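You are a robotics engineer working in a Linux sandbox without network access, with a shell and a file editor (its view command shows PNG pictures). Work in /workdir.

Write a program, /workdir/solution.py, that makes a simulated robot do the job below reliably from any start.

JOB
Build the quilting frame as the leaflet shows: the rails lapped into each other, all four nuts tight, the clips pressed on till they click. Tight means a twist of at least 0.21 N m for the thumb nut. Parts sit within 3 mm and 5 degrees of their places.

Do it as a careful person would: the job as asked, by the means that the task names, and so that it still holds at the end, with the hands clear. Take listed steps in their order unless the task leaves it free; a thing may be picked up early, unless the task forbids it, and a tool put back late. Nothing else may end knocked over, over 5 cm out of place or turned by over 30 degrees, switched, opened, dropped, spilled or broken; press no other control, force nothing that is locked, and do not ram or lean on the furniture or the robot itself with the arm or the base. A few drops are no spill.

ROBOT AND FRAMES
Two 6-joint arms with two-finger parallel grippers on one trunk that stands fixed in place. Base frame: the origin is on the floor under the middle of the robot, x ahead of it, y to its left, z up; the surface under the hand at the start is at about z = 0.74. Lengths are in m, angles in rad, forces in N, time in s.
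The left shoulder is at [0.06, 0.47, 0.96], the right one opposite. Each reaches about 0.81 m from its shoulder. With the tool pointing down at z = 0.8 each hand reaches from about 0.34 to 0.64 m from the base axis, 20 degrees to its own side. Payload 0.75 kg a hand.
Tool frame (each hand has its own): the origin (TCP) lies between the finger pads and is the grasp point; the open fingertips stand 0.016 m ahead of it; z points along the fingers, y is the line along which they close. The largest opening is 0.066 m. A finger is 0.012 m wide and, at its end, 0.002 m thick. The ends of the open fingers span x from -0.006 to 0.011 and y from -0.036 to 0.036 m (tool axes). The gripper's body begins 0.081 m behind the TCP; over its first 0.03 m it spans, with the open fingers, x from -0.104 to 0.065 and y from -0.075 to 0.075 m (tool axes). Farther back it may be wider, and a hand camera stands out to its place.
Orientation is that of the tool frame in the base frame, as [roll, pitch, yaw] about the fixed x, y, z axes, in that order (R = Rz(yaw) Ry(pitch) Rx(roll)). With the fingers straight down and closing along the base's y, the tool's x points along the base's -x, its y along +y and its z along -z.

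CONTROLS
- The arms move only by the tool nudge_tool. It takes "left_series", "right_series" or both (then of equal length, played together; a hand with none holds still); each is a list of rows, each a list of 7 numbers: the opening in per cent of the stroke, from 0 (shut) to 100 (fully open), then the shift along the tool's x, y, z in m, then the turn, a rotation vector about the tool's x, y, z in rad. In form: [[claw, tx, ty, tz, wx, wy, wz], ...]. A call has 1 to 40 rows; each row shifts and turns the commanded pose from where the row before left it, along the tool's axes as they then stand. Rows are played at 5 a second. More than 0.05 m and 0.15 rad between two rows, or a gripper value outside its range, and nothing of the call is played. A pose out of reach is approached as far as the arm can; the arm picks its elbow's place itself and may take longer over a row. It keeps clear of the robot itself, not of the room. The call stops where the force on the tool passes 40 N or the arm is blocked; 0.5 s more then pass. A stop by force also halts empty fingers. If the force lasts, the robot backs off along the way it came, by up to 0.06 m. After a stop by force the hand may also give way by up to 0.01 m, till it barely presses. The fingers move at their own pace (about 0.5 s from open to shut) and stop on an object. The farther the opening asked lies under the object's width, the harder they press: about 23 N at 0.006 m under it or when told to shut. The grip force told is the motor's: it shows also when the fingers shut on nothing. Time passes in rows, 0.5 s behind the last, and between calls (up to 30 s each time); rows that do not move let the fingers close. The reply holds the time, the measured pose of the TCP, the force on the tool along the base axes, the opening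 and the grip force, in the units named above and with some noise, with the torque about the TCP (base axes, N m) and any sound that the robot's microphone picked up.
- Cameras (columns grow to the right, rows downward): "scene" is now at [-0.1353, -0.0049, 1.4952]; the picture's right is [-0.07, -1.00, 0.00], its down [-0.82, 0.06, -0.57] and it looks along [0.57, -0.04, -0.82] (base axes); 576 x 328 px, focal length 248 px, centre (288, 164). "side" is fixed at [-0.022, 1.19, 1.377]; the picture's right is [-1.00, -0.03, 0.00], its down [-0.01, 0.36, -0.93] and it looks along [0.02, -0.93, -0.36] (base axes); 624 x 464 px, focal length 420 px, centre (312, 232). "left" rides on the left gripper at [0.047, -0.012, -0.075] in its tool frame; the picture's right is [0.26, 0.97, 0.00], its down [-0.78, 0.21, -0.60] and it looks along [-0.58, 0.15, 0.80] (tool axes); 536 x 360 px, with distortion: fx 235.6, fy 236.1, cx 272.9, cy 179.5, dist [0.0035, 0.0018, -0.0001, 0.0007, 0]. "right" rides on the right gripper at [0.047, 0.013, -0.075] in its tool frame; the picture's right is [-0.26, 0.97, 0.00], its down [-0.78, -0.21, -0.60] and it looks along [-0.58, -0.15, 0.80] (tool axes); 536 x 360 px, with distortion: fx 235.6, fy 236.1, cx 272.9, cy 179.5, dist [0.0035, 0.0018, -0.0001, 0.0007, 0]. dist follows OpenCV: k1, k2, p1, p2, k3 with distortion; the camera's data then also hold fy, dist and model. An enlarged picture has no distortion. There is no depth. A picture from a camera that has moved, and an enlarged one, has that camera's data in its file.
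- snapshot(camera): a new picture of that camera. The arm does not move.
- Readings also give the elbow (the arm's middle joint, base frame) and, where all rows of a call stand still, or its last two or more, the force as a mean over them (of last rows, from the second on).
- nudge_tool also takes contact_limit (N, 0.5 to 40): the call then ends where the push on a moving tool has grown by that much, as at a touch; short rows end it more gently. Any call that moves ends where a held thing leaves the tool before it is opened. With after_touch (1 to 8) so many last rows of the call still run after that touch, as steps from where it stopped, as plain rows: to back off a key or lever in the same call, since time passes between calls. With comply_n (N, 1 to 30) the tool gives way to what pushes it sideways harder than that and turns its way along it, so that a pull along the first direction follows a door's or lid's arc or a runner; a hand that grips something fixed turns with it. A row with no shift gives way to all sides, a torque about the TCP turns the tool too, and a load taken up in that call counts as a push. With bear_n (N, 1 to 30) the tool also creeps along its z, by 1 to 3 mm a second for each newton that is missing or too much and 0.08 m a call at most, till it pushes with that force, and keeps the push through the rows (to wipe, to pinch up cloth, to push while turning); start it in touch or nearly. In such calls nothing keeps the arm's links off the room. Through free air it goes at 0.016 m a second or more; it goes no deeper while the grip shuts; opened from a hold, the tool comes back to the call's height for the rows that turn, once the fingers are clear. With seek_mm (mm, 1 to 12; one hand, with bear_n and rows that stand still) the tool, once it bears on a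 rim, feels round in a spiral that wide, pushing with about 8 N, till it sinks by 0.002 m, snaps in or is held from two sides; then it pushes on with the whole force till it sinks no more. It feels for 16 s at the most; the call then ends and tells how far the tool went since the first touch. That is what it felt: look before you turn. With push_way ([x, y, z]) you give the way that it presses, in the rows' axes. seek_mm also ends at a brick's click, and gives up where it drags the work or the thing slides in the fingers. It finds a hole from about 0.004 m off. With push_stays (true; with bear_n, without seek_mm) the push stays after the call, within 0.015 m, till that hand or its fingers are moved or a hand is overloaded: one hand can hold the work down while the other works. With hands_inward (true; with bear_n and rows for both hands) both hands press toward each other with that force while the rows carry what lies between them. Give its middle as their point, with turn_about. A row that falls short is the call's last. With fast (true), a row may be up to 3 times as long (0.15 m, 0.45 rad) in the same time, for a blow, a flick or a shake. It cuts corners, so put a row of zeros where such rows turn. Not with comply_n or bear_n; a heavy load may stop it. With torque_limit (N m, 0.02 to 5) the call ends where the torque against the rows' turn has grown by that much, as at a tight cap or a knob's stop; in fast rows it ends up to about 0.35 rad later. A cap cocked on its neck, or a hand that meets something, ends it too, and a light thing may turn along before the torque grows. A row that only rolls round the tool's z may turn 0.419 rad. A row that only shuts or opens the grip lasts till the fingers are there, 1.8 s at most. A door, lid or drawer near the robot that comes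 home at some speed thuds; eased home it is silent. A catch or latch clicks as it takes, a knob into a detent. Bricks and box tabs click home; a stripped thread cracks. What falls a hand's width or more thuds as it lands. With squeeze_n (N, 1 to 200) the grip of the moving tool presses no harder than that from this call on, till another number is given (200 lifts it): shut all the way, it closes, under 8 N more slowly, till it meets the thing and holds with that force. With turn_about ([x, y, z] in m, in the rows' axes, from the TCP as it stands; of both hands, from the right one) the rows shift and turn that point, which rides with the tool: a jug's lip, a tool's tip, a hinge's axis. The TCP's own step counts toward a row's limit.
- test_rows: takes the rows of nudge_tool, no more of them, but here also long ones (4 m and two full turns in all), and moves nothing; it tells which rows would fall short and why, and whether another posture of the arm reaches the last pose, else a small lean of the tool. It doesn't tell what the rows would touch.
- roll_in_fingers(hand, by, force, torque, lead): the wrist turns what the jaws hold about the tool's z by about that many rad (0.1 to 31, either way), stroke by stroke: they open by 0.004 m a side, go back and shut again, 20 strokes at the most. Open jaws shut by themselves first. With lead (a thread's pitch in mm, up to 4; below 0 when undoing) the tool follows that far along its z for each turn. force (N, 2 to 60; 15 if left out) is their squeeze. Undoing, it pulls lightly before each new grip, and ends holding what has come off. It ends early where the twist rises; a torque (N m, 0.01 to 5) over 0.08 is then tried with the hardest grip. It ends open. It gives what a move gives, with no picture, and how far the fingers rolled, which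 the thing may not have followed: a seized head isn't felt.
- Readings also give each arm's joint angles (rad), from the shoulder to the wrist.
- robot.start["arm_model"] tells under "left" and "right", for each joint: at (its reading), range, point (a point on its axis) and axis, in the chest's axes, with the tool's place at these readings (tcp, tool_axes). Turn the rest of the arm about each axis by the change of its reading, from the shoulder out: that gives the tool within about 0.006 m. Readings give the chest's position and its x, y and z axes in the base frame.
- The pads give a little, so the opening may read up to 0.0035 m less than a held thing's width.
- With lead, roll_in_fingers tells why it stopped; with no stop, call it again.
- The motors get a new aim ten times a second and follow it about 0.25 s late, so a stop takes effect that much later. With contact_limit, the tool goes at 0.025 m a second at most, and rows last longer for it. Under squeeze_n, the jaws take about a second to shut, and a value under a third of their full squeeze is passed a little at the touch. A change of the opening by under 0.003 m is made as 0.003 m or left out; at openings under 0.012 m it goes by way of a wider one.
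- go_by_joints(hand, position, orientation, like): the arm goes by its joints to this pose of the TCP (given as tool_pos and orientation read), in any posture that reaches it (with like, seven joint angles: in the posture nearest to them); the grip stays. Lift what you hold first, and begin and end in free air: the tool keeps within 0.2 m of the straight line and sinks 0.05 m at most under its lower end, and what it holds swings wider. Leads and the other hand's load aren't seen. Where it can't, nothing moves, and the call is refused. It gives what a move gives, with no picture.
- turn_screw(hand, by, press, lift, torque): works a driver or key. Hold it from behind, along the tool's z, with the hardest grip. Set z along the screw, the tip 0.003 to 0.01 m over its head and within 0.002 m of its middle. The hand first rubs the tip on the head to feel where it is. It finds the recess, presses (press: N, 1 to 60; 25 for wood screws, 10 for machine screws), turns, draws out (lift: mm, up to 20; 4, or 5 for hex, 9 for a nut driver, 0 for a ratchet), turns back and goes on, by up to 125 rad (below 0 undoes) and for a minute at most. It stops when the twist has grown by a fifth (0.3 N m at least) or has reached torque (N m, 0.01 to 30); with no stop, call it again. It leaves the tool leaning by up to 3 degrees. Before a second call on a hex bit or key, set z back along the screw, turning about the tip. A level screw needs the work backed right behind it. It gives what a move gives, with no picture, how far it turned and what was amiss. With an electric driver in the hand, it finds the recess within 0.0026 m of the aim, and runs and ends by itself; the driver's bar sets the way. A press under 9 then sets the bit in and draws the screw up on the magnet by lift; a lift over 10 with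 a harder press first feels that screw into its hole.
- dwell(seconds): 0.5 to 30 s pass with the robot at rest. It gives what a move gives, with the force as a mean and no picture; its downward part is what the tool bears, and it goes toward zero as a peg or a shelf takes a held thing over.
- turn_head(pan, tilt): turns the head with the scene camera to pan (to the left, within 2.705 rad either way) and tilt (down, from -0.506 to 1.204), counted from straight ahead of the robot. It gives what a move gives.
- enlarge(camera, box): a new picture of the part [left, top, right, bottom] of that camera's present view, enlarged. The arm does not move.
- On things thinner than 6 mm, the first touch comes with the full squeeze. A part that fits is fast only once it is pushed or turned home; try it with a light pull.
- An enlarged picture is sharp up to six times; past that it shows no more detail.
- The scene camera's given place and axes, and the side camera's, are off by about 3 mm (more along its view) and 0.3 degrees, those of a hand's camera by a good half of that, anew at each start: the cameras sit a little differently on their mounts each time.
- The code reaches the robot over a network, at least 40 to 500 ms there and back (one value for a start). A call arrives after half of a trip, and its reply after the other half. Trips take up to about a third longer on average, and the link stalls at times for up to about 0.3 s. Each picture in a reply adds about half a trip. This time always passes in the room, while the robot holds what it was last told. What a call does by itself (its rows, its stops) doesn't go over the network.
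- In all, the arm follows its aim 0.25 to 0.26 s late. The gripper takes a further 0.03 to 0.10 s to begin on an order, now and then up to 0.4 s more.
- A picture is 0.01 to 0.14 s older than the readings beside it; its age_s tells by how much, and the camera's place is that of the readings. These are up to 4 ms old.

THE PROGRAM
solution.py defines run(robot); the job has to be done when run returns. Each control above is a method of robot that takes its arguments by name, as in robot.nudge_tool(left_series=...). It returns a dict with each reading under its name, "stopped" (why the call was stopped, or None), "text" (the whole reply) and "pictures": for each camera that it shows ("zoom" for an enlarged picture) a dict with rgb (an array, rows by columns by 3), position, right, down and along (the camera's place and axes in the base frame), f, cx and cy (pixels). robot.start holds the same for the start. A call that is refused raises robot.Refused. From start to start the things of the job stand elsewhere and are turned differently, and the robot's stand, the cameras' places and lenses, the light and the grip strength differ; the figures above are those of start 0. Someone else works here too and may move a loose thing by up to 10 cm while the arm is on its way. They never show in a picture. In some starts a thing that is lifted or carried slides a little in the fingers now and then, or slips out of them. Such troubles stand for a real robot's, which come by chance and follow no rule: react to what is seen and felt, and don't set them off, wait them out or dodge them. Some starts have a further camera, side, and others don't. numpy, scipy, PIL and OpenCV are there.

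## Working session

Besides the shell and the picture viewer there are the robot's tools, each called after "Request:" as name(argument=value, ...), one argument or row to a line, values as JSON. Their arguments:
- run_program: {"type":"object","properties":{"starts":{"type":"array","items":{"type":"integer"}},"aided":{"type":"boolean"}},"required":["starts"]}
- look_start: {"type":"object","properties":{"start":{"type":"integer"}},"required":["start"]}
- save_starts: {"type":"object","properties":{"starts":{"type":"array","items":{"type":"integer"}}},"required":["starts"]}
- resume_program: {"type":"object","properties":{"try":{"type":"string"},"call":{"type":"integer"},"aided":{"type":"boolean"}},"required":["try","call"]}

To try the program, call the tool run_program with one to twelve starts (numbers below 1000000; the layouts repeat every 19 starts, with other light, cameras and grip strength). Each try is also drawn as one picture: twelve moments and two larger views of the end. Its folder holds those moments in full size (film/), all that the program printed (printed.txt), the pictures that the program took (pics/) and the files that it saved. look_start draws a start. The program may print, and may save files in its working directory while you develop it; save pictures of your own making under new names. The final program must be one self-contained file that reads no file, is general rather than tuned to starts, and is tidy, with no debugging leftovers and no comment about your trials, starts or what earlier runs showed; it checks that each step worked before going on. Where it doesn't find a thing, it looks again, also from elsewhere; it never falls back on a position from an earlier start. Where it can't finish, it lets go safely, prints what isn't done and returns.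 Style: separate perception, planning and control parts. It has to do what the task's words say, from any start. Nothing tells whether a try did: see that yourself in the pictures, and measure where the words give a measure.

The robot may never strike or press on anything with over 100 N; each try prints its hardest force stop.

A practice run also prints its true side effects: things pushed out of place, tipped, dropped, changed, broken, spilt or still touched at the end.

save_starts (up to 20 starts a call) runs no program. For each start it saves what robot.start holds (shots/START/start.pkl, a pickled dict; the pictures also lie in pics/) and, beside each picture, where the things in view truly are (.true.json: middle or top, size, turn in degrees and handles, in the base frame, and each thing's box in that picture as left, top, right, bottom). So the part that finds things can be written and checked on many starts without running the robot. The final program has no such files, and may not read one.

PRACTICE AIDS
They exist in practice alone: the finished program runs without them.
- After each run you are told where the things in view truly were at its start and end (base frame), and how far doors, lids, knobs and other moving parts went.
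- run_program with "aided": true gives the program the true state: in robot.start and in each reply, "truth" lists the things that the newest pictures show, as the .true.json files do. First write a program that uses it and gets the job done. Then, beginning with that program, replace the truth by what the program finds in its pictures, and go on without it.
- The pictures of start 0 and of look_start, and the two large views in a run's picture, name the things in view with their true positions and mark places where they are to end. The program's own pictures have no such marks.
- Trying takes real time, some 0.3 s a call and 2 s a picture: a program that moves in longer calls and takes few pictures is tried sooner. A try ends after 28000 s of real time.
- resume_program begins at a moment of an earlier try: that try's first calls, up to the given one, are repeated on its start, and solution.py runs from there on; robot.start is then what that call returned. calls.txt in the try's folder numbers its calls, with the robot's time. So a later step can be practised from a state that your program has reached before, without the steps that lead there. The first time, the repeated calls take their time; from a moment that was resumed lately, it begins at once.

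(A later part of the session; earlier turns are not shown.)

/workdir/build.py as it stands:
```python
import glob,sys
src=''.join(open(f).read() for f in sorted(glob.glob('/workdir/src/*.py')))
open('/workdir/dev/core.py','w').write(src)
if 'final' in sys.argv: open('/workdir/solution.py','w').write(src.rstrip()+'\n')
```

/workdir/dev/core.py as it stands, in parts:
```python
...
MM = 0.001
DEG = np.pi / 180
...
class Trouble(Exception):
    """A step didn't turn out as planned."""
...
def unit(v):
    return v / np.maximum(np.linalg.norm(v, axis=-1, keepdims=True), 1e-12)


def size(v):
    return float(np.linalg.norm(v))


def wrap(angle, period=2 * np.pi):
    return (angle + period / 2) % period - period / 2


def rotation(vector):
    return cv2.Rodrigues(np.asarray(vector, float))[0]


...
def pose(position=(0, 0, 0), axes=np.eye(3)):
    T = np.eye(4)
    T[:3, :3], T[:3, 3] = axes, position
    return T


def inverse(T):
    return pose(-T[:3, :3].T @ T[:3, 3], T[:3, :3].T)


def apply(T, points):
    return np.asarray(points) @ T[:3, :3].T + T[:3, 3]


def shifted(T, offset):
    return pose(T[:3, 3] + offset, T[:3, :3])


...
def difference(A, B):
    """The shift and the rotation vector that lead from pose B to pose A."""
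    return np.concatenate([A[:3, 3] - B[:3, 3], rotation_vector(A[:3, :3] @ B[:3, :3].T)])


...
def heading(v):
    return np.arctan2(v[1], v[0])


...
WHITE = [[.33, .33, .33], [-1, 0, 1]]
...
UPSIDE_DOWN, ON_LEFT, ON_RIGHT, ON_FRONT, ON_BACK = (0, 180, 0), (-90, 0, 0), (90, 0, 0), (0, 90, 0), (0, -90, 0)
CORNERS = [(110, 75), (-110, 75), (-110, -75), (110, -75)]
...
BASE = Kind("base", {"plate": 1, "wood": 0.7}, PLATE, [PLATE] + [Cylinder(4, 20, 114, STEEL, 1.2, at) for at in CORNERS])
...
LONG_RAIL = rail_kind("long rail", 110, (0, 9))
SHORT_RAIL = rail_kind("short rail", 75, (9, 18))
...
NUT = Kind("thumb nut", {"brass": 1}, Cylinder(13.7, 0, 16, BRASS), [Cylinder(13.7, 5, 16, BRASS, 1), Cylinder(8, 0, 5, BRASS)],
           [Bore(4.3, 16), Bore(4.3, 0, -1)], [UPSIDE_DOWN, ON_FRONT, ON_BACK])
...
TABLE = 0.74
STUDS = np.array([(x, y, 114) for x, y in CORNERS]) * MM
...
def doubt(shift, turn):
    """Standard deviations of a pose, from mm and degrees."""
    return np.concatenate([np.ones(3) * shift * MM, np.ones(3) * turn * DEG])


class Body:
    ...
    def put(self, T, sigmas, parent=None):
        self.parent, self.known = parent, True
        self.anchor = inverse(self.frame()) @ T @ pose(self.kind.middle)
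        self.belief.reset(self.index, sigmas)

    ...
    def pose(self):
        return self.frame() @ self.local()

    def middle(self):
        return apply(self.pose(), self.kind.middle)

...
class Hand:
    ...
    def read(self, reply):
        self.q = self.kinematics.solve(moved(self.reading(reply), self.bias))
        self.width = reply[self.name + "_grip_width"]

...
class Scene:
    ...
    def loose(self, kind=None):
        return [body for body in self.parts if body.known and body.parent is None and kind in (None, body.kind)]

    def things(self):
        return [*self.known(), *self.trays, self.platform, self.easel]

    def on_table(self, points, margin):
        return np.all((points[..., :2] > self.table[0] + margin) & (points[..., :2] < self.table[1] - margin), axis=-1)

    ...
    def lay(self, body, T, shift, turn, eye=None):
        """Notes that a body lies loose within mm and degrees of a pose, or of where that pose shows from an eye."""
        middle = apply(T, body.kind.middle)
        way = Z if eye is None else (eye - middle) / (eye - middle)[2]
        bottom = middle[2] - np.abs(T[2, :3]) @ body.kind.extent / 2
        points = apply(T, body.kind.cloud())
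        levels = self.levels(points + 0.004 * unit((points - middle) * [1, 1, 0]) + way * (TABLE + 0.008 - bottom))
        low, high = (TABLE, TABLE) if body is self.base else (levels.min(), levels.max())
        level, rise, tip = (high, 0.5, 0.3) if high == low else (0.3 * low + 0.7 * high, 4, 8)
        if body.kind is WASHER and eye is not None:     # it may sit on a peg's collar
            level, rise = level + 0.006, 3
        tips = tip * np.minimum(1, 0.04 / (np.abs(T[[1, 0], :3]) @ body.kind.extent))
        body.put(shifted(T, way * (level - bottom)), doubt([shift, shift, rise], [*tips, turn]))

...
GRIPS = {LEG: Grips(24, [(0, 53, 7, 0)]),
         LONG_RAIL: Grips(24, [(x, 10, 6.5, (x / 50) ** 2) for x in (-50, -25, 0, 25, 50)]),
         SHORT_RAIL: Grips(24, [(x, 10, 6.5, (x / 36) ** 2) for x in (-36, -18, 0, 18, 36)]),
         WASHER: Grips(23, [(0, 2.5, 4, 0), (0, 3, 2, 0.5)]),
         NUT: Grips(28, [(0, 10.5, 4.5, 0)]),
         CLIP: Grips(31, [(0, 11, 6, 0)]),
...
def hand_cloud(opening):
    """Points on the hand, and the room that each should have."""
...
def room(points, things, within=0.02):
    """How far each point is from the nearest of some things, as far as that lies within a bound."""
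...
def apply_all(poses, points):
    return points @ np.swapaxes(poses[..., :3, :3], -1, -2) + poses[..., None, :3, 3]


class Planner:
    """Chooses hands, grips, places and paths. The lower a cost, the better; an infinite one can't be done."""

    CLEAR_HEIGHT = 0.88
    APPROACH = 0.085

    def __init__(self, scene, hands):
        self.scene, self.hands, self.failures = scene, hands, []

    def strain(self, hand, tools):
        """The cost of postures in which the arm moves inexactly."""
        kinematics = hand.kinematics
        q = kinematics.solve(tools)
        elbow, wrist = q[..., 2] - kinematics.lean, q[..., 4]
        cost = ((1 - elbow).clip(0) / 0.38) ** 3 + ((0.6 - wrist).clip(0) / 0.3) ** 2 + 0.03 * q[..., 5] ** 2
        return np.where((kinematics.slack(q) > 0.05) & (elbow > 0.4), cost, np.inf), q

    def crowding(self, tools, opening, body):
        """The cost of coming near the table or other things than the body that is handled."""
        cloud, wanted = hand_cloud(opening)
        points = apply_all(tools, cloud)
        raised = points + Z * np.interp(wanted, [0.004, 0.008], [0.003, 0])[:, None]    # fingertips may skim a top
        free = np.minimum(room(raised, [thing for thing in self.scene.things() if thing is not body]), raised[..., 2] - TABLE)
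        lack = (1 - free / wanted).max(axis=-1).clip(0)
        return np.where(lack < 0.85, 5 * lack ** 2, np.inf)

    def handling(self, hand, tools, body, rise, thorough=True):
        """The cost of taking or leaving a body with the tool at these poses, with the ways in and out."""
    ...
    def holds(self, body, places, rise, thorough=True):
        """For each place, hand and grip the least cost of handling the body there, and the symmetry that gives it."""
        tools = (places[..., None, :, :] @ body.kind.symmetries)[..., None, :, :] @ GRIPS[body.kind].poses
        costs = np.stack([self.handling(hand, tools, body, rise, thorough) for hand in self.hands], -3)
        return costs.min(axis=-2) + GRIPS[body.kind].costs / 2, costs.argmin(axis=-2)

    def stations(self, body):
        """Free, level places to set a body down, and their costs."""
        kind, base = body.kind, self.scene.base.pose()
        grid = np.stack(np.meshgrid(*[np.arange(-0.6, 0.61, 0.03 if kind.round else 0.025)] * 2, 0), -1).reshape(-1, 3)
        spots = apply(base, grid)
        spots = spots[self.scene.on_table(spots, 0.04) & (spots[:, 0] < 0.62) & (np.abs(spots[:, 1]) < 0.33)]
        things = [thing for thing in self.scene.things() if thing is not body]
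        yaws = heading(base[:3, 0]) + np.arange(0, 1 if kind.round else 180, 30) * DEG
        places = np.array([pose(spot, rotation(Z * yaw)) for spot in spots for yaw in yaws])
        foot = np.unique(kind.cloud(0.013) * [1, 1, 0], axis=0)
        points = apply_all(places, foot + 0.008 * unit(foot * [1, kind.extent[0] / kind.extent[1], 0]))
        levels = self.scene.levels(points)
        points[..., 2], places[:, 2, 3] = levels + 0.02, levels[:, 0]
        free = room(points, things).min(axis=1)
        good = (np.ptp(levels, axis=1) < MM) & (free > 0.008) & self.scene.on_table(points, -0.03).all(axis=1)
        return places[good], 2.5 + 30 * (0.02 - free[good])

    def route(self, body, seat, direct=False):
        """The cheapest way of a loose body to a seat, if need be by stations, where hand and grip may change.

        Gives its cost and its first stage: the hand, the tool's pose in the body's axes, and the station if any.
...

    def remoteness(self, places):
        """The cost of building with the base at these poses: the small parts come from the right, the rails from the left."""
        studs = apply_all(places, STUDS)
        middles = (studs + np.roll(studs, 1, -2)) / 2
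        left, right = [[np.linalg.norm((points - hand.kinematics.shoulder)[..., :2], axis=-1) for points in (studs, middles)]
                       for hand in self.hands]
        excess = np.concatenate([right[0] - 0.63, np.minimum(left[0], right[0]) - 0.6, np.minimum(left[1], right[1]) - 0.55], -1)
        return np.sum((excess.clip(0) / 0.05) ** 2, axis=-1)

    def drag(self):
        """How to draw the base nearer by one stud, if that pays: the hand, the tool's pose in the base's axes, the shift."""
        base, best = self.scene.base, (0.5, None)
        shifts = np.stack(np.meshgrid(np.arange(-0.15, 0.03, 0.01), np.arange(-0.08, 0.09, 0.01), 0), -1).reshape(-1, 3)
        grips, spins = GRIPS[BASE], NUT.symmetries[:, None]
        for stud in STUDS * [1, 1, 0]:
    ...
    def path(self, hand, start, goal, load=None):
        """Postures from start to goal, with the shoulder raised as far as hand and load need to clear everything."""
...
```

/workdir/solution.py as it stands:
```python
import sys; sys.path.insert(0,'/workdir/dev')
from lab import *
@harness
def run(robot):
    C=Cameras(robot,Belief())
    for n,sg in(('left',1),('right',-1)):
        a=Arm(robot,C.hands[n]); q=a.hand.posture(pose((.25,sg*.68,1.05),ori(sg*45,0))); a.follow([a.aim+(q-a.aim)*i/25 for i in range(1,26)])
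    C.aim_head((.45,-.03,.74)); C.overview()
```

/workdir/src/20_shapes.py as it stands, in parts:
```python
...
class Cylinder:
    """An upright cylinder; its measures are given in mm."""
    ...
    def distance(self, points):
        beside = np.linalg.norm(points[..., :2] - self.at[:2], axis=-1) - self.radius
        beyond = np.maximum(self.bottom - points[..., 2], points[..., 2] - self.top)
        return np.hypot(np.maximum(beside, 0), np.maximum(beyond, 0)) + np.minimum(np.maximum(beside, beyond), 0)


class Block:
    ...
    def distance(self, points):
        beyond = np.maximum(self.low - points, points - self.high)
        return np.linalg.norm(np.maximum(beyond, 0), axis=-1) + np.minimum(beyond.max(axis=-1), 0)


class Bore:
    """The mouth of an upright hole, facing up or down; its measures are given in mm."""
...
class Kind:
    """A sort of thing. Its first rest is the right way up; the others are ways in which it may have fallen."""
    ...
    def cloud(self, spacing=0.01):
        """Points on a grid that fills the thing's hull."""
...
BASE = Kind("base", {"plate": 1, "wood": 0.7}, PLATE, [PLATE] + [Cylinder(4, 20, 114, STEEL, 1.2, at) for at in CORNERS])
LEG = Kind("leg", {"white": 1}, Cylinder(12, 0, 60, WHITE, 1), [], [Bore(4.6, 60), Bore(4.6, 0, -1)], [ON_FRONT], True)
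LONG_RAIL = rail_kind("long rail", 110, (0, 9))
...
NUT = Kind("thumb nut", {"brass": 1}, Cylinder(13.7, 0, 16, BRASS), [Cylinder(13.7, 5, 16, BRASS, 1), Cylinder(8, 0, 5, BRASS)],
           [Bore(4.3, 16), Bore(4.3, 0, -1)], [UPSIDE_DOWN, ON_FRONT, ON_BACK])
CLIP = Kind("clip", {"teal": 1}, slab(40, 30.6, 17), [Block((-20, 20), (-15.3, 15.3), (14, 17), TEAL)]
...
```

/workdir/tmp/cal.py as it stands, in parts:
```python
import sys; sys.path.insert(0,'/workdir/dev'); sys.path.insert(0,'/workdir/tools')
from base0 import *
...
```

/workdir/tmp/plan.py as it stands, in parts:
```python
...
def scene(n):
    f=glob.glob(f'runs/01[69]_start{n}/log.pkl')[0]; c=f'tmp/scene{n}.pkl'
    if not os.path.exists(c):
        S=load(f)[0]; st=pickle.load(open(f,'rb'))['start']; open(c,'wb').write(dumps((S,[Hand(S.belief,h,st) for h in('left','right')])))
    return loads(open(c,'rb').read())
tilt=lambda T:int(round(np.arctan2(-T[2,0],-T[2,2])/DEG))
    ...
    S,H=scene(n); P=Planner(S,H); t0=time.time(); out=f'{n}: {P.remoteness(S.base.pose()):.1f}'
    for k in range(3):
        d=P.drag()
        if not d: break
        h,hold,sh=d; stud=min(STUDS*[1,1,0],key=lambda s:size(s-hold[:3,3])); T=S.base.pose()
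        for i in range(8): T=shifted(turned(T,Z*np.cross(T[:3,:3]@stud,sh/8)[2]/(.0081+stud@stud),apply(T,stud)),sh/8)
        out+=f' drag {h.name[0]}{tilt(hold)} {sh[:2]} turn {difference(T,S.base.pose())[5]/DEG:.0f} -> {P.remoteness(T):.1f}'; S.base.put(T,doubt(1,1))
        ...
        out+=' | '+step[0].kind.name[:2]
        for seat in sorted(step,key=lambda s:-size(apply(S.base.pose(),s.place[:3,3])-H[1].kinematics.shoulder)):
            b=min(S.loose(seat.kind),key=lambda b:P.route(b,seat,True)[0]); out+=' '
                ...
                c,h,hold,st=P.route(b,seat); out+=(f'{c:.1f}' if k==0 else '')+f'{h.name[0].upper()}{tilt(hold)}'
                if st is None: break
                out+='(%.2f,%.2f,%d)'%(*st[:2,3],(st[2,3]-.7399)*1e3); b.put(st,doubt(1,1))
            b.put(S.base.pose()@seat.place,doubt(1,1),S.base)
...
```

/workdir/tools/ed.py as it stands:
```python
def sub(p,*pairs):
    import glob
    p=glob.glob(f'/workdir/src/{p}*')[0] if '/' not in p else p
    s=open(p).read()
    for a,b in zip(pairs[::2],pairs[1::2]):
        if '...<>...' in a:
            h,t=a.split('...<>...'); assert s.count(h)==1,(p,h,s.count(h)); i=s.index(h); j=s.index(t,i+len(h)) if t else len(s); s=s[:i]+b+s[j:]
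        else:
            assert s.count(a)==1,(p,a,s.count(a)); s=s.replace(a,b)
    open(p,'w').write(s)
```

```bash
cd /workdir && python3 - <<'E'
s=open('tmp/plan.py').read()
s=s.replace("                if st is None: break\n","""                if c>5 and os.environ.get('V'):
                    print(b.kind.name,b.middle(),'seat',apply(S.base.pose(),seat.place[:3,3]),'yaw',heading((S.base.pose()@seat.place)[:3,0])/DEG)
                    for T,r in((b.pose(),.04),(shifted(S.base.pose()@seat.place,Z*.004),seat.entry+.015)):
                        for th in(0,1): print(th,P.holds(b,T,r,th)[0].reshape(2,-1,11).min(1).round(1).ravel())
                if st is None: break
""")
open('tmp/plan.py','w').write(s)
E
V=1 python3 tmp/plan.py 4 16; python3 - <<'E'
import cv2
im=cv2.imread('/workdir/tmp/a.png')[0:340,1260:1890]; cv2.imwrite('/workdir/tmp/b.png',cv2.resize(im[40:240,300:560],None,fx=3,fy=3))
E
```

```text
4: 49.1 drag r10 [-0.09 -0.07] turn -3 -> 9.9 maxR 0.70
long rail [0.57 0.26 0.76] seat [ 0.47 -0.14  0.82] yaw 6.716720108230284
0 [0.6 0.3 0.  0.  0.1 0.7 1.8 inf 1.5 0.9 0.7 inf inf inf inf inf inf inf inf inf inf inf]
1 [0.6 0.3 0.1 0.  0.1 0.7 1.8 inf 3.  2.9 inf inf inf inf inf inf inf inf inf inf inf inf]
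0 [inf inf inf inf inf inf inf inf inf inf inf 0.2 0.2 0.  0.  0.1 0.1 0.2 0.3 0.4 0.5 0.5]
1 [inf inf inf inf inf inf inf inf inf inf inf 0.2 0.2 0.  0.  0.1 0.1 0.2 0.5 0.5 1.  1.1]
short rail [0.58 0.31 0.76] seat [ 0.57 -0.05  0.82] yaw 96.71672109861197
0 [1.3 0.6 0.  0.  0.1 1.  inf inf 1.8 inf inf inf inf inf inf inf inf inf inf inf inf inf]
1 [inf 0.7 0.  0.  0.1 1.  inf inf inf inf inf inf inf inf inf inf inf inf inf inf inf inf]
0 [inf inf inf inf inf inf inf inf inf inf 1.8 inf inf inf inf inf inf inf 2.6 2.1 1.8 1.6]
1 [inf inf inf inf inf inf inf inf inf inf inf inf inf inf inf inf inf inf 3.6 3.4 4.5 inf]
clip [ 0.44 -0.27  0.76] seat [ 0.57 -0.05  0.82] yaw 96.71672109861197
0 [inf inf inf inf inf inf inf inf inf inf inf 0.1 0.  0.  0.  0.3 0.3 0.4 0.5 0.5 0.6 inf]
1 [inf inf inf inf inf inf inf inf inf inf inf 0.1 0.  0.  0.  0.3 0.3 1.4 2.2 2.2 2.  inf]
0 [inf inf inf inf inf inf inf inf inf inf inf inf inf inf inf inf inf inf inf inf inf inf]
1 [inf inf inf inf inf inf inf inf inf inf inf inf inf inf inf inf inf inf inf inf inf inf]
    | le 1.1R46 0.2R28 0.1R10 0.3R28 | lo 0.8L20 infL-25 | sh infL-25 0.5L20 | wa 1.0R46 0.3R28 0.0R10 0.0R0 | th 0.9R46~l41x9 0.2R28~r35x13 0.0R10~r0x25 0.0R10~r0x25 | cl infL-25 0.6R-25 0.0R0 0.7R0 9s
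16: 32.8 drag r10 [-0.11 -0.04] turn -15 -> 6.2 maxR 0.70
long rail [0.54 0.24 0.76] seat [ 0.41 -0.09  0.82] yaw 3.111743251273311
0 [0.5 0.2 0.  0.  0.1 0.5 1.  1.  0.8 0.6 0.6 inf inf inf inf inf inf inf inf inf inf inf]
1 [0.5 0.2 0.  0.  0.1 0.5 1.  1.  0.9 0.7 2.8 inf inf inf inf inf inf inf inf inf inf inf]
0 [inf inf inf inf inf inf inf inf inf inf inf 0.2 0.2 0.  0.  0.1 0.1 0.2 0.3 0.4 0.4 0.5]
1 [inf inf inf inf inf inf inf inf inf inf inf 0.2 0.2 0.  0.  0.1 0.1 0.2 0.4 0.5 0.9 1. ]
    | le 1.1R56 0.2R28 0.1R20 0.1R20 | lo 0.1L10 infL-25 | sh 1.9L46 3.3L0 | wa 1.0R46 0.1R20 0.1R10 0.0R0 | th 0.9R46~l28x13 0.1R20~r35x17 0.1R20~l0x25 0.0R0~r0x25 | cl 1.9R41 2.4R35 0.0R0 0.3R10 7s
```

View /workdir/tmp/b.png

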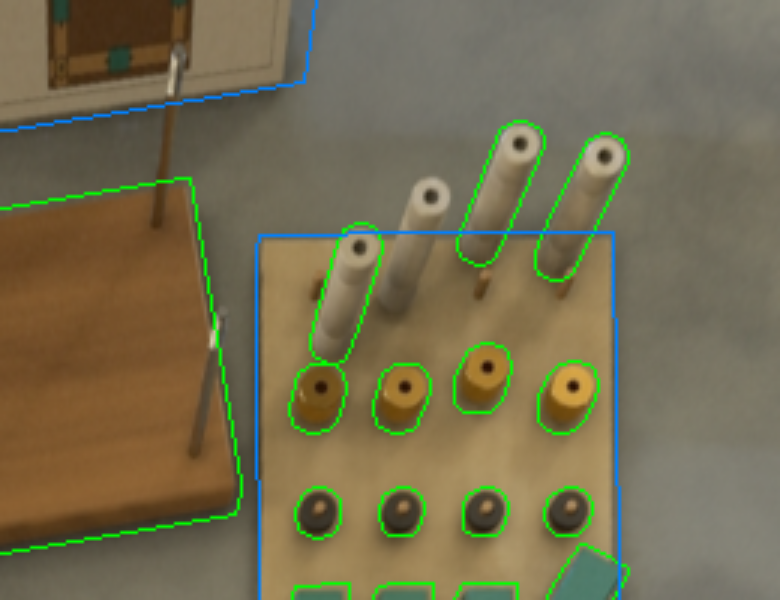

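```bash
cd /workdir && cat > /tmp/e.py <<'E'
import sys; sys.path.insert(0,'/workdir/tools')
from ed import sub
sub('20_','LEG = Kind("leg", {"white": 1}, Cylinder(12, 0, 60, WHITE, 1), [], [Bore(4.6, 60), Bore(4.6, 0, -1)], [ON_FRONT], True)',
'LEG = Kind("leg", {"white": 1, "black": 0.6}, Cylinder(12, 0, 60, WHITE, 1), [], [Bore(4.6, 60), Bore(4.6, 0, -1)],\n           [ON_FRONT], True)',
'[Bore(4.3, 16), Bore(4.3, 0, -1)]','[Bore(4.7, 16), Bore(4.7, 0, -1)]')
sub('42_','    def levels(self...<>...    def lay(','''    def levels(self, points, more=(), margin=0.0):
        """The height of the table, a tray, the base plate or a further thing under each point, or within a margin of it."""
        levels = np.full(points.shape[:-1], TABLE)
        for thing in [*self.trays, *[self.base] * self.base.known, *more]:
            top, T = thing.kind.solids[0], thing.pose()
            inside = np.all(np.abs(apply(inverse(T), points)[..., :2]) < top.high[:2] + margin, axis=-1)
            levels[inside] = T[2, 3] + top.high[2]
        return levels

''','''        points = apply(T, body.kind.cloud())
        levels = self.levels(points + 0.004 * unit((points - middle) * [1, 1, 0]) + way * (TABLE + 0.008 - bottom))
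        low, high = (TABLE, TABLE) if body is self.base else (levels.min(), levels.max())
''','''        points = apply(T, body.kind.cloud()) + way * (TABLE + 0.008 - bottom)
        levels = [TABLE] if body is self.base else [self.levels(points, margin=margin) for margin in (-0.004, 0.004)]
        low, high = np.min(levels), np.max(levels)
''','    def things(self):','''    def mounted(self, *kinds):
        return [body for body in self.parts if body.known and body.parent is self.base and body.kind in kinds]

    def things(self):''')
sub('50_','    def stations(self...<>...    def route(','''    def stations(self, body):
        """Free places on which a body stands firmly, and their costs."""
        kind, base, rails = body.kind, self.scene.base.pose(), self.scene.mounted(LONG_RAIL, SHORT_RAIL)
        steps = np.arange(-20, 21)
        spots = apply(base, np.stack(np.meshgrid(steps * STUDS[0, 0] / 4, steps * STUDS[0, 1] / 3, 0), -1).reshape(-1, 3))
        spots = spots[self.scene.on_table(spots, 0.04) & (spots[:, 0] < 0.62) & (np.abs(spots[:, 1]) < 0.33)]
        yaws = heading(base[:3, 0]) + np.arange(0, 1 if kind.round else 180, 30) * DEG
        places = np.array([pose(spot, rotation(Z * yaw)) for spot in spots for yaw in yaws])
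        foot = np.unique(kind.cloud(0.003 + kind.extent[0] / 40) * [1, 1, 0], axis=0)
        sole = np.min([solid.distance(foot + Z * MM) for solid in kind.solids], axis=0) < 0.1 * MM
        quarters = np.all(foot[:, None, :2] * np.sign(CORNERS) > 0.12 * kind.extent[:2], axis=2)
        points = apply_all(places, foot)
        places[:, 2, 3] = self.scene.levels(points, rails, 0.008).max(axis=1)
        borne = sole & (self.scene.levels(points, rails, -0.003) > places[:, 2, 3:] - 2 * MM)
        things = [thing for thing in self.scene.things() if thing is not body]
        free = room(apply_all(places, foot + Z * 0.02), things).min(axis=1)
        good = (borne @ quarters).all(axis=1) & (free > 0.008) & self.scene.on_table(points, -0.03).all(axis=1)
        return places[good], (2.5 + 30 * (0.02 - free) + 1 - borne.sum(axis=1) / sole.sum())[good]

''','    def remoteness(self...<>...    def drag(','''    def remoteness(self, places):
        """The cost of building with the base at these poses: small parts come from the right, rails from the left."""
        def stretch(hand, points, lean=0.0):
            return ((np.linalg.norm((points - hand.kinematics.shoulder)[..., :2], axis=-1) - lean - 0.49).clip(0) / 0.055) ** 3

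        studs = apply_all(places, STUDS)
        middles, ways = (studs + np.roll(studs, 1, -2)) / 2, unit(studs - np.roll(studs, 1, -2))
        (left_clip, left_rail), (right_clip, right_rail) = [
            [np.minimum(stretch(hand, middles + lean * ways), stretch(hand, middles - lean * ways)) for lean in (0.11, 0.15)]
            for hand in self.hands]
        return np.sum(2 * stretch(self.hands[1], studs, 0.14) + np.minimum(right_clip, left_clip + 4)
                      + np.minimum(left_rail, right_rail + 2), axis=-1)

''')
E
python3 /tmp/e.py; python3 build.py; rm tmp/scene*.pkl; python3 tmp/plan.py 0 1 2 3 4 6 7 > tmp/o1 & python3 tmp/plan.py 8 10 12 14 15 16 17 >tmp/o2; wait; cat tmp/o1 tmp/o2
```

```text
0: 21.0 drag r0 [-0.08 -0.02] turn -1 -> 5.1 maxR 0.62
    | le 0.2R28 0.0R10 0.0R0 0.0R10 | lo 0.8L35 7.6L-25(0.38,-0.16,20)R0 | sh 4.6L35(0.35,-0.08,98)R10 0.5L28 | wa 0.3R28 0.1R10 0.0R0 0.0R0 | th 0.3R28~r35x13 0.0R10~r0x25 0.0R0~r0x25 0.0R0~r0x25 | cl 0.3R-25 0.2R10 0.0R0 0.0R0 8s
1: 26.1 drag l28 [-0.07 -0.04] turn 3 -> 3.4 drag r0 [-0.02 -0.  ] turn 3 -> 2.4 maxR 0.64
    | le 0.4R35 0.0R10 0.0R0 0.0R0 | lo 0.1L0 4.4L-12(0.35,-0.05,20)R0 | sh 0.6L35 0.4L10 | wa 0.4R28 0.1R10 0.0R0 0.0R0 | th 0.4R28~l28x17 0.0R10~r0x25 0.0R0~l0x25 0.0R0~r0x25 | cl 0.3R-25 0.2R-12 0.1R-12 infL-25 11s
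2: 46.4 drag r0 [-0.14 -0.03] turn -22 -> 4.2 drag r0 [-0.01  0.04] turn 8 -> 2.8 maxR 0.65
    | le 0.4R35 0.0R10 0.0R0 0.0R10 | lo 0.1L0 3.9L-12(0.36,-0.05,19)R0 | sh 0.9L28 0.2L10 | wa 0.4R35 0.1R10 0.0R0 0.0R0 | th 0.4R35~l28x17 0.0R10~r0x25 0.0R0~l0x25 0.0R0~r0x25 | cl 0.3R-25 0.3R-25 0.0R0 0.0R0 9s
3: 57.7 drag r0 [-0.11 -0.05] turn 1 -> 4.7 maxR 0.64
    | le 0.4R35 0.0R10 0.1R10 0.1R20 | lo 0.9L28 6.7L10(0.34,0.19,0)R35 | sh 5.7L-12(0.35,-0.06,98)R20 0.6L20 | wa 0.4R28 0.0R10 0.1R10 0.0R0 | th 0.3R28~r35x9 0.0R10~r0x25 0.0R10~r0x25 0.0R0~r0x25 | cl 0.3R-25 0.3R-25 0.1R0 0.2R10 7s
4: 156.0 drag r10 [-0.11 -0.02] turn -15 -> 22.3 drag l41 [ 0.01 -0.02] turn -7 -> 17.0 drag r0 [0.   0.07] turn -20 -> 14.0 maxR 0.71
    | le 1.3R56 0.7R41 0.1R20 0.1R20 | lo 0.3L20 1.9L20 | sh 4.0L10(0.41,0.05,98)R28 0.1L0 | wa 1.1R46 0.6R41 0.1R10 0.0R10 | th 1.0R46~r46x5 0.6R41~l0x25 0.1R10~r20x17 0.0R10~r0x25 | cl 5.6R35(0.46,0.08,98)L28 0.6R-25 0.3R20 0.1R0 8s
6: 43.6 drag l0 [-0.11 -0.08] turn 35 -> 9.7 drag l0 [-0.01 -0.08] turn 23 -> 5.9 drag r-12 [ 0.01 -0.07] turn 20 -> 4.1 maxR 0.66
    | le 0.5R35 0.1R20 0.0R10 0.0R0 | lo 0.0L0 2.4L41 | sh 0.4L-25 0.4L0 | wa 0.5R35 0.1R10 0.1R10 0.0R0 | th 0.4R35~l0x25 0.0R10~l0x25 0.0R10~r0x25 0.0R0~r0x25 | cl 0.3R-25 0.8R-25 0.0R0 0.4R-25 10s
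7: 5.3 drag r0 [-0.06  0.02] turn 3 -> 2.3 maxR 0.63
    | le 0.4R28 0.0R10 0.0R0 0.0R0 | lo 0.1L0 4.1L-12(0.34,-0.05,20)R0 | sh 0.8L-25 0.1L10 | wa 0.4R28 0.1R10 0.0R0 0.0R-12 | th 0.3R28~l28x17 0.1R10~r0x25 0.0R0~l0x25 0.0R0~r0x25 | cl 0.3R-25 0.3R-25 0.2R0 0.3R-25 9s
8: 127.3 drag l0 [-0.15 -0.08] turn 40 -> 22.8 drag l0 [-0.05 -0.08] turn 22 -> 7.6 drag l0 [-0.03 -0.08] turn 23 -> 6.0 maxR 0.67
    | le 0.7R41 0.1R20 0.0R10 0.0R10 | lo 0.0L0 3.0L-12(0.37,-0.02,20)R10 | sh 0.8L-25 0.1L0 | wa 0.6R41 0.1R10 0.1R10 0.0R0 | th 0.6R41~l28x17 0.1R10~r20x17 0.0R10~l0x25 0.0R0~r0x25 | cl 0.7R35 0.7R-25 0.0R0 0.8R0 9s
10: 132.6 drag l10 [-0.15 -0.07] turn 45 -> 25.4 drag r0 [-0.12 -0.01] turn -33 -> 14.5 drag l20 [-0.01 -0.  ] turn 2 -> 12.6 maxR 0.70
    | le 1.0R51 0.2R28 0.3R28 0.4R35 | lo 1.4L35 0.1L20 | sh 0.1L10 3.6L10(0.39,0.05,98)R28 | wa 0.9R41 0.2R20 0.0R10 0.0R0 | th 0.9R46~l28x17 0.2R20~l0x25 0.0R10~r0x25 0.1R20~r0x25 | cl 4.2R10(0.42,-0.03,20)L20 0.8R-25 0.0R0 0.1R10 10s
12: 118.9 drag l10 [-0.15 -0.07] turn 38 -> 9.4 drag l0 [-0.03 -0.02] turn 7 -> 6.6 maxR 0.66
    | le 0.6R41 0.4R35 0.1R10 0.1R20 | lo 0.2L20 1.0L20 | sh 3.6L10(0.39,0.03,98)R20 0.0L0 | wa 0.5R35 0.4R35 0.0R0 0.0R0 | th 0.5R35~r41x9 0.4R35~l0x25 0.0R10~r0x25 0.0R0~r0x25 | cl 3.9R0(0.42,-0.02,20)L20 0.3R20 0.2R10 0.1R0 10s
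14: 114.3 drag l35 [-0.12 -0.05] turn 36 -> 62.0 drag r41 [-0.15 -0.04] turn -39 -> 11.0 drag r41 [-0.07  0.01] turn 18 -> 4.6 maxR 0.64
    | le 0.4R35 0.0R10 0.1R20 0.2R20 | lo 2.3L51 0.5L35 | sh 0.3L20 6.9L-25(0.39,-0.02,98)R10 | wa 0.4R35 0.0R10 0.0R0 0.0R0 | th 0.4R35~l35x13 0.0R10~l0x25 0.0R10~r0x25 0.0R0~r0x25 | cl 0.3R-25 0.3R20 0.0R0 0.0R0 7s
15: 86.5 drag r0 [-0.09 -0.02] turn -6 -> 10.3 drag r0 [-0.03  0.03] turn 0 -> 7.1 maxR 0.66
    | le 0.4R35 0.0R10 0.1R20 0.3R28 | lo 1.1L35 7.1L51(0.43,0.17,8)R41 | sh 5.2L35(0.43,-0.11,98)R28 3.0L35 | wa 0.4R35 0.0R10 0.0R10 0.0R0 | th 0.4R35~r35x9 0.0R10~r0x25 0.0R10~r0x25 0.0R0~r0x25 | cl 0.3R-25 0.4R-25 0.0R0 0.0R0 7s
16: 103.3 drag r10 [-0.11 -0.04] turn -15 -> 16.7 drag r0 [ 0.   -0.01] turn 2 -> 13.9 maxR 0.70
    | le 1.0R46 0.2R28 0.1R20 0.2R20 | lo 0.1L10 3.7L20(0.41,-0.02,20)R10 | sh 1.8L46 3.3L0 | wa 0.9R46 0.1R20 0.0R10 0.0R0 | th 0.8R46~l28x13 0.1R20~r35x17 0.0R10~l0x25 0.0R0~r0x25 | cl 2.2R41 1.4R28 0.0R0 0.8R-12 9s
17: 29.5 drag r0 [-0.1 -0. ] turn -18 -> 4.1 drag r0 [-0.02  0.07] turn 13 -> 2.5 maxR 0.63
    | le 0.4R28 0.0R10 0.0R0 0.0R0 | lo 0.1L10 4.5L20(0.35,-0.06,20)R0 | sh 0.7L41 0.3L10 | wa 0.3R28 0.1R10 0.0R0 0.0R0 | th 0.3R28~l28x17 0.0R10~r0x25 0.0R0~l0x25 0.0R0~r0x25 | cl 0.3R-25 0.2R-12 0.0R0 0.0R0 11s
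```

```bash
cd /workdir && cat > /tmp/e.py <<'E'
import sys; sys.path.insert(0,'/workdir/tools')
from ed import sub
sub('50_','    def drag(self...<>...    def path(','''    def drag(self, first_heading, most):
        """The first of at most so many drags that bring the base within better reach, if any pays.

        Gives the hand, the tool's pose at a stud in the base's axes, and the shift.
        """
        base, grips = self.scene.base, GRIPS[BASE]
        moves = [(stud * [1, 1, 0], rotation(Z * way * DEG) @ X * length)
                 for stud in STUDS for way in range(0, 360, 15) for length in (0.025, 0.045, 0.07, 0.1, 0.13)]
        studs, shifts = np.swapaxes(moves, 0, 1)
        beam, best = [(base.pose(), 0, None)], (self.remoteness(base.pose()) + self.disorder(base.pose(), first_heading), None)
        for _ in range(most):
            reached = {}
            for T, spent, opening in beam:
                places, fees = self.dragged(T, studs, shifts)
                costs = spent + fees + self.remoteness(places)
                finals = costs + self.disorder(places, first_heading)
                best = min(best, (finals.min(), opening or moves[finals.argmin()]), key=first)
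                for k in np.flatnonzero(np.isfinite(costs)):
                    cell = tuple(np.round([*places[k, :2, 3] / 0.02, heading(places[k, :3, 0]) / 0.15]))
                    entry = (costs[k] + 0.1 * finals[k], (places[k], spent + fees[k], opening or moves[k]))
                    reached[cell] = min(reached.get(cell, entry), entry, key=first)
            beam = [entry for _, entry in sorted(reached.values(), key=first)[:15]]
        if best[1] is None:
            return None
        stud, shift = best[1]
        holds = pose(stud) @ NUT.symmetries[:, None] @ grips.poses
        tools = base.pose() @ holds
        costs = 2 * grips.costs - (tools[..., :3, 1] @ unit(shift)) ** 2 + self.crowding(tools, 0.05, None)
        costs = np.array([costs + self.handling(hand, tools, base, 0.07) + self.strain(hand, pose(shift) @ tools)[0]
                          + self.crowding(pose(shift) @ tools, 0.03, base) for hand in self.hands])
        hand, *hold = np.unravel_index(np.argmin(costs), costs.shape)
        return (self.hands[hand], holds[tuple(hold)], shift) if np.isfinite(costs.min()) else None

    def disorder(self, places, first_heading):
        """The cost of leaving the base with a stud beyond the table's edge, or turned far from how it stood."""
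        overhang = (self.scene.table[0, 0] + 0.015 - apply_all(places, STUDS)[..., 0]).clip(0)
        turn = np.abs(wrap(np.arctan2(places[..., 1, 0], places[..., 0, 0]) - first_heading))
        return np.sum((overhang / 0.018) ** 3, axis=-1) + ((turn - 15 * DEG).clip(0) / (4 * DEG)) ** 2

    def dragged(self, T, studs, shifts, steps=6):
        """Where the base, trailing behind a stud, ends after each drag, and the drag's cost."""
        things = self.scene.trays + self.scene.loose() + [self.scene.easel, self.scene.platform]
        rim = np.unique(BASE.cloud(0.02) * [1, 1, 0], axis=0)
        rim = rim[(np.abs(rim[:, :2]) > BASE.extent[:2] / 2 - MM).any(axis=1)] + Z * 0.004
        needed = min(0.01, room(apply(T, rim), things).min() - MM)
        yaws, places = np.full(len(shifts), heading(T[:3, 0])), np.tile(T, (len(shifts), 1, 1))
        reach = np.min([np.linalg.norm((apply(T, studs) - hand.kinematics.shoulder)[:, :2], axis=1) for hand in self.hands], 0)
        free = reach < 0.68
        for k in range(1, steps + 1):
            yaws += np.cross(np.einsum("nij,nj->ni", places[:, :3, :3], studs), shifts / steps)[:, 2] / self.TRAIL ** 2
            places[:, :3, :3] = Rotation.from_rotvec(yaws[:, None] * Z).as_matrix()
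            places[:, :3, 3] = apply(T, studs) + shifts * k / steps - np.einsum("nij,nj->ni", places[:, :3, :3], studs)
            free[free] = room(apply_all(places[free], rim), things).min(axis=1) > needed
        free &= self.scene.on_table(places[:, :3, 3], 0.07)
        return places, np.where(free, 2 + 8 * np.linalg.norm(shifts, axis=1), np.inf)

''','    APPROACH = 0.085\n','    APPROACH = 0.085\n    TRAIL = 0.155       # radius of gyration of the base\'s friction about a stud\n',
'np.arange(0, 1 if kind.round else 180, 30)','np.arange(0, 1 if kind.round else 180, 15)',
'''        lack = (1 - free / wanted).max(axis=-1).clip(0)
        return np.where(lack < 0.85, 5 * lack ** 2, np.inf)''','''        lack = (1 - free / wanted).max(axis=-1).clip(0)
        return np.where((wanted - free).max(axis=-1) < 0.011, 5 * lack ** 2, np.inf)''')
sub('tmp/plan.py','d=P.drag()','d=P.drag(y0,3-k)','    for k in range(3):','    y0=heading(S.base.pose()[:3,0])\n    for k in range(3):','(.0081+stud@stud)','.155**2',
"for seat in sorted(step,key=lambda s:-size(apply(S.base.pose(),s.place[:3,3])-H[1].kinematics.shoulder)):","for seat in sorted(step,key=lambda s:-min(P.route(b,s,True)[0] for b in S.loose(s.kind))):")
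E
python3 /tmp/e.py; python3 build.py; python3 tmp/plan.py 0 1 2 3 4 6 7 > tmp/o1 & python3 tmp/plan.py 8 10 12 14 15 16 17 >tmp/o2; wait; cat tmp/o1 tmp/o2 | sed -E 's/ 0\.[0-9][RL]-?[0-9]+(~[lr][0-9]+x[12][0-9])?//g'
```

```text
0: 21.0 drag r0 [-0.07 -0.02] turn -1 -> 5.6 maxR 0.63
    | le | lo 3.6L28(0.35,-0.12,20)R-25 | sh 4.5L35(0.39,-0.08,98)R20 | wa | th | cl 20s
1: 26.1 drag l28 [-0.06 -0.04] turn 3 -> 4.2 maxR 0.65
    | le | lo 3.0L-25(0.37,-0.03,20)R0 | sh 1.1L41 | wa | th | cl infL-25 18s
2: 46.4 drag r0 [-0.13 -0.03] turn -21 -> 4.5 drag l0 [-0.02 -0.01] turn 6 -> 3.8 maxR 0.64
    | le | lo 3.0L10(0.34,-0.02,19)R0 | sh 1.6L41 | wa | th | cl 18s
3: 57.7 drag r0 [-0.09 -0.05] turn 4 -> 6.2 maxR 0.66
    | le | lo 3.7L20(0.42,-0.05,20)R-12 1.1L28 | sh 5.8L-25(0.39,-0.07,98)R28 | wa | th~r41x9 | cl 20s
4: 156.0 drag r10 [-0.13 -0.03] turn -15 -> 13.8 drag l0 [ 0.01 -0.02] turn 3 -> 15.4 maxR 0.69
    | le | lo 3.3L20(0.40,-0.04,20)R10 | sh 4.7L20(0.40,-0.04,98)R41 | wa | th~l46x9 | cl 2.7R35 1.6R-25 17s
6: 43.6 drag l0 [-0.05 -0.05] turn 22 -> 24.1 drag l35 [-0.09 -0.05] turn -28 -> 20.9 drag r0 [-0.04 -0.01] turn -10 -> 9.5 maxR 0.70
    | le 1.0R51 | lo | sh 2.0L-25 | wa | th | cl 2.7R0(0.33,-0.03,20)L10 2.0R20 19s
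7: 5.3 drag r0 [-0.04  0.01] turn 3 -> 2.8 maxR 0.64
    | le | lo 2.8L10(0.33,-0.04,20)R0 | sh 1.5L-25 | wa | th | cl 20s
8: 127.3 drag r10 [-0.11  0.06] turn -39 -> 90.2 drag l41 [-0.13  0.03] turn 33 -> 23.3 drag r0 [-0.02  0.01] turn -7 -> 18.1 maxR 0.73
    | le 1.7R56 | lo | sh 2.5L41 | wa 1.6R56 | th 1.5R56~l0x25 | cl 2.9R0(0.39,-0.03,20)L20 1.5R0 19s
10: 132.6 drag l10 [-0.09 -0.05] turn 31 -> 61.5 drag r10 [-0.11  0.06] turn -40 -> 50.9 drag l41 [-0.1  0. ] turn 21 -> 13.0 maxR 0.70
    | le 1.0R51 | lo 1.6L35 | sh 3.3L10(0.42,-0.00,20)R-12 | wa 1.0R46 | th | cl 4.1R10(0.42,-0.03,20)L20 17s
12: 118.9 drag r10 [-0.04  0.01] turn -14 -> 86.3 drag l10 [-0.13 -0.03] turn 35 -> 22.2 drag r0 [-0.1  0. ] turn -30 -> 17.2 maxR 0.71
    | le 1.4R56 | lo 2.5L41 | sh 3.5L10(0.43,0.00,20)R20 | wa 1.2R46 | th 1.1R46~l28x17 | cl 3.6R10(0.43,-0.03,20)L20 1.4R28 1.3R10 16s
14: 114.3 drag l35 [-0.06 -0.04] turn 22 -> 101.2 drag r41 [-0.07  0.02] turn -12 -> 52.0 drag r0 [-0.07  0.  ] turn -16 -> 17.4 maxR 0.70
    | le 1.0R46 | lo 4.0L35(0.44,-0.09,20)R28 4.3L35(0.44,-0.09,20)R10 | sh 4.0L10(0.43,0.12,8)R46 4.4L41 | wa | th~r46x7 | cl 5.3R10(0.43,-0.06,98)L41 17s
15: 86.5 drag r0 [-0.07 -0.07] turn 7 -> 14.4 drag r0 [-0.01  0.04] turn -9 -> 8.5 maxR 0.65
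    | le | lo 4.9L41(0.44,-0.09,20)R0 2.0L51 | sh 4.8L10(0.44,0.11,8)R35 3.5L41 | wa | th | cl 18s
16: 103.3 drag r10 [-0.1  -0.03] turn -16 -> 25.3 drag r0 [-0.02 -0.02] turn 1 -> 14.2 maxR 0.70
    | le 1.0R51 | lo 2.9L10(0.38,0.01,20)R10 | sh 1.9L46 3.2L0 | wa | th | cl 1.9R35 2.0R35 19s
17: 29.5 drag r0 [-0.07  0.  ] turn -14 -> 4.7 maxR 0.64
    | le | lo 3.2L28(0.41,-0.07,20)R0 | sh 3.7L0(0.34,0.16,8)R41 | wa | th~r35x9 | cl 21s
```

```bash
cd /workdir && cat > /tmp/e.py <<'E'
import sys; sys.path.insert(0,'/workdir/tools')
from ed import sub
sub('50_','    def drag(self...<>...    def path(','''    def work_place(self, first_heading):
        """A place within better reach to which the base can be slid, turned but little from how it first stood; or None."""
        T = self.scene.base.pose()
        grid = np.meshgrid(np.arange(-0.2, 0.04, 0.008), np.arange(-0.1, 0.1, 0.008), np.arange(-24, 25, 3) * DEG)
        steps = np.vstack([np.zeros(3), np.stack(grid, -1).reshape(-1, 3)])

        def slid(share, chosen):
            places = np.tile(T, (len(chosen), 1, 1))
            places[:, :3, :3] = Rotation.from_rotvec(share * steps[chosen] * Z).as_matrix() @ T[:3, :3]
            places[:, :2, 3] += share * steps[chosen, :2]
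            return places

        ends = slid(1, np.arange(len(steps)))
        overhang = (max(self.scene.table[0, 0] + 0.015, 0.255) - apply_all(ends, STUDS)[..., 0]).clip(0)
        turn = wrap(heading(T[:3, 0]) + steps[:, 2] - first_heading)
        costs = self.remoteness(ends) + np.sum((overhang / 0.018) ** 3, axis=1) + 8 * np.linalg.norm(steps * [1, 1, 0.2], axis=1)
        better = np.flatnonzero((costs < costs[0] - 3) & (np.abs(turn) < 23 * DEG))
        things = self.scene.trays + self.scene.loose() + [self.scene.easel, self.scene.platform]
        rim = np.unique(BASE.cloud(0.02) * [1, 1, 0], axis=0)
        rim = rim[(np.abs(rim[:, :2]) > BASE.extent[:2] / 2 - MM).any(axis=1)] + Z * 0.004
        present = room(apply(T, rim), things).min()
        for share in np.linspace(1, 0.1, 10):
            free = room(apply_all(slid(share, better), rim), things).min(axis=1)
            better = better[free > min(0.01, present - 2 * MM + 0.02 * share)]
        return ends[better[np.argmin(costs[better])]] if len(better) else None

    def stud_holds(self, goal):
        """For each hand the tool's pose, in the base's axes, at one of the two nearest studs."""
        base, grips = self.scene.base, GRIPS[BASE]
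        near = sorted(STUDS * [1, 1, 0], key=lambda stud: apply(base.pose(), stud)[0])[:2]
        near.sort(key=lambda stud: -apply(base.pose(), stud)[1])
        chosen = []
        for hand, stud, other in zip(self.hands, near, near[::-1]):
            holds = pose(stud) @ NUT.symmetries[:, None] @ grips.poses
            costs = 2 * grips.costs + sum(self.handling(hand, T @ holds, base, 0.07) + self.crowding(T @ holds, 0.05, None)
                                          for T in (base.pose(), goal))
            inward = (apply_all(holds, hand_cloud(0.05)[0]) - stud) @ unit(other - stud)
            costs[inward.max(axis=-1) > size(other - stud) / 2 - 0.008] = np.inf
            if not np.isfinite(costs).any():
                raise Trouble("the base's studs can't be gripped")
            chosen.append(holds[np.unravel_index(np.argmin(costs), costs.shape)])
        return chosen

''',"    TRAIL = 0.155       # radius of gyration of the base's friction about a stud\n",'')
sub('tmp/plan.py','        d=P.drag(...<>...    print(out,','''        T=P.work_place(y0)
        if T is None: break
        d=difference(T,S.base.pose()); out+=f' drag {[tilt(h) for h in P.stud_holds(T)]} {d[:2]} turn {d[5]/DEG:.0f} -> {P.remoteness(T):.1f}'; S.base.put(T,doubt(1,1))
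''')
E
python3 /tmp/e.py; python3 build.py; V=1 python3 tmp/plan.py 1 > tmp/o0;  python3 tmp/plan.py 0 2 3 4 6 7 > tmp/o1 & python3 tmp/plan.py 8 10 12 14 15 16 17 >tmp/o2; wait; cat tmp/o0 tmp/o1 tmp/o2 | sed -E 's/ 0\.[0-9][RL]-?[0-9]+(~[lr][0-9]+x[12][0-9])?//g'
```

```text
1: 26.1 drag [-12, -12] [-0.07 -0.04] turn 3 -> 3.0 maxR 0.65
clip [ 0.31 -0.2   0.75] seat [ 0.25 -0.06  0.82] yaw 94.95646820278881
0 [inf inf inf inf inf inf inf inf inf inf inf 0.1 0.  0.  0.3 inf inf 1.3 inf inf inf inf]
1 [inf inf inf inf inf inf inf inf inf inf inf inf inf inf inf inf inf inf inf inf inf inf]
0 [0.3 0.3 0.5 0.  0.1 0.1 0.6 1.3 1.7 1.5 1.1 0.1 0.  0.  0.  0.1 0.2 0.5 0.5 0.5 0.5 0.6]
1 [0.3 0.3 0.8 0.  0.1 0.1 0.6 1.7 3.1 inf inf 0.2 0.  0.  0.  0.1 0.2 0.5 0.9 2.  inf inf]
    | le | lo 2.9L0(0.33,-0.00,20)R0 | sh | wa | th | cl infL-25 15s
0: 21.0 drag [20, 0] [-0.08 -0.  ] turn 9 -> 4.8 maxR 0.64
    | le | lo 3.2L28(0.43,-0.06,20)R-12 | sh 4.2L28(0.37,-0.07,98)R20 | wa | th | cl 15s
2: 46.4 drag [-12, -12] [-0.1  -0.06] turn -12 -> 3.9 maxR 0.65
    | le | lo 3.0L10(0.34,-0.02,19)R0 | sh 1.6L41 | wa | th | cl 15s
3: 57.7 drag [20, -12] [-0.11 -0.04] turn 6 -> 4.8 maxR 0.64
    | le | lo 3.4L20(0.40,-0.05,20)R0 1.0L28 | sh 5.6L-12(0.34,-0.07,98)R20 | wa | th | cl 16s
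4: 156.0 drag [20, -12] [-0.09 -0.08] turn -12 -> 16.2 maxR 0.70
    | le 1.0R46 | lo 3.3L20(0.40,-0.04,20)R10 | sh 4.7L20(0.40,-0.04,98)R46 | wa | th~l46x9 | cl 2.8R35 1.8R-25 14s
6: 43.6 drag [0, 0] [-0.1  -0.03] turn -21 -> 8.5 maxR 0.70
    | le 1.0R46 | lo | sh 1.1L-25 | wa | th | cl 2.7R0(0.33,-0.03,20)L10 2.2R0 16s
7: 5.3 maxR 0.65
    | le | lo 3.0L10(0.37,-0.03,20)R0 | sh 3.5L41 | wa | th | cl 13s
8: 127.3 drag [0, 10] [-0.19 -0.03] turn -9 -> 9.0 maxR 0.69
    | le 1.0R46 | lo | sh 2.9L41 | wa | th | cl 2.6R0(0.33,-0.01,20)L10 16s
10: 132.6 drag [10, 10] [-0.13 -0.03] turn 12 -> 14.4 maxR 0.70
    | le 1.1R51 | lo 1.7L35 | sh 3.4L10(0.42,-0.00,20)R10 | wa 1.0R46 | th | cl 4.2R10(0.42,-0.03,20)L20 14s
12: 118.9 drag [10, 10] [-0.17 -0.02] turn -3 -> 5.6 maxR 0.67
    | le | lo 1.4L28 | sh 2.7L10(0.38,-0.02,20)R10 | wa | th | cl 1.5R35 15s
14: 114.3 drag [35, 0] [-0.17 -0.  ] turn 12 -> 5.0 maxR 0.64
    | le | lo 3.1L51 | sh 3.8L28(0.43,-0.03,20)R10 3.5L-25 | wa | th | cl 14s
15: 86.5 drag [28, -12] [-0.1  -0.03] turn -3 -> 8.3 maxR 0.65
    | le | lo 4.9L41(0.44,-0.09,20)R0 1.9L46 | sh 4.8L10(0.42,0.12,8)R35 3.4L41 | wa | th | cl 14s
16: 103.3 drag [-12, 0] [-0.09 -0.07] turn -15 -> 15.0 maxR 0.70
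    | le 1.0R51 | lo 2.9L10(0.38,0.00,20)R10 | sh 1.9L46 3.2L0 | wa | th | cl 1.9R35 2.1R35 14s
17: 29.5 drag [-12, 0] [-0.1   0.01] turn -3 -> 3.2 maxR 0.64
    | le | lo 2.9L10(0.33,-0.04,20)R0 | sh | wa | th | cl 15s
```

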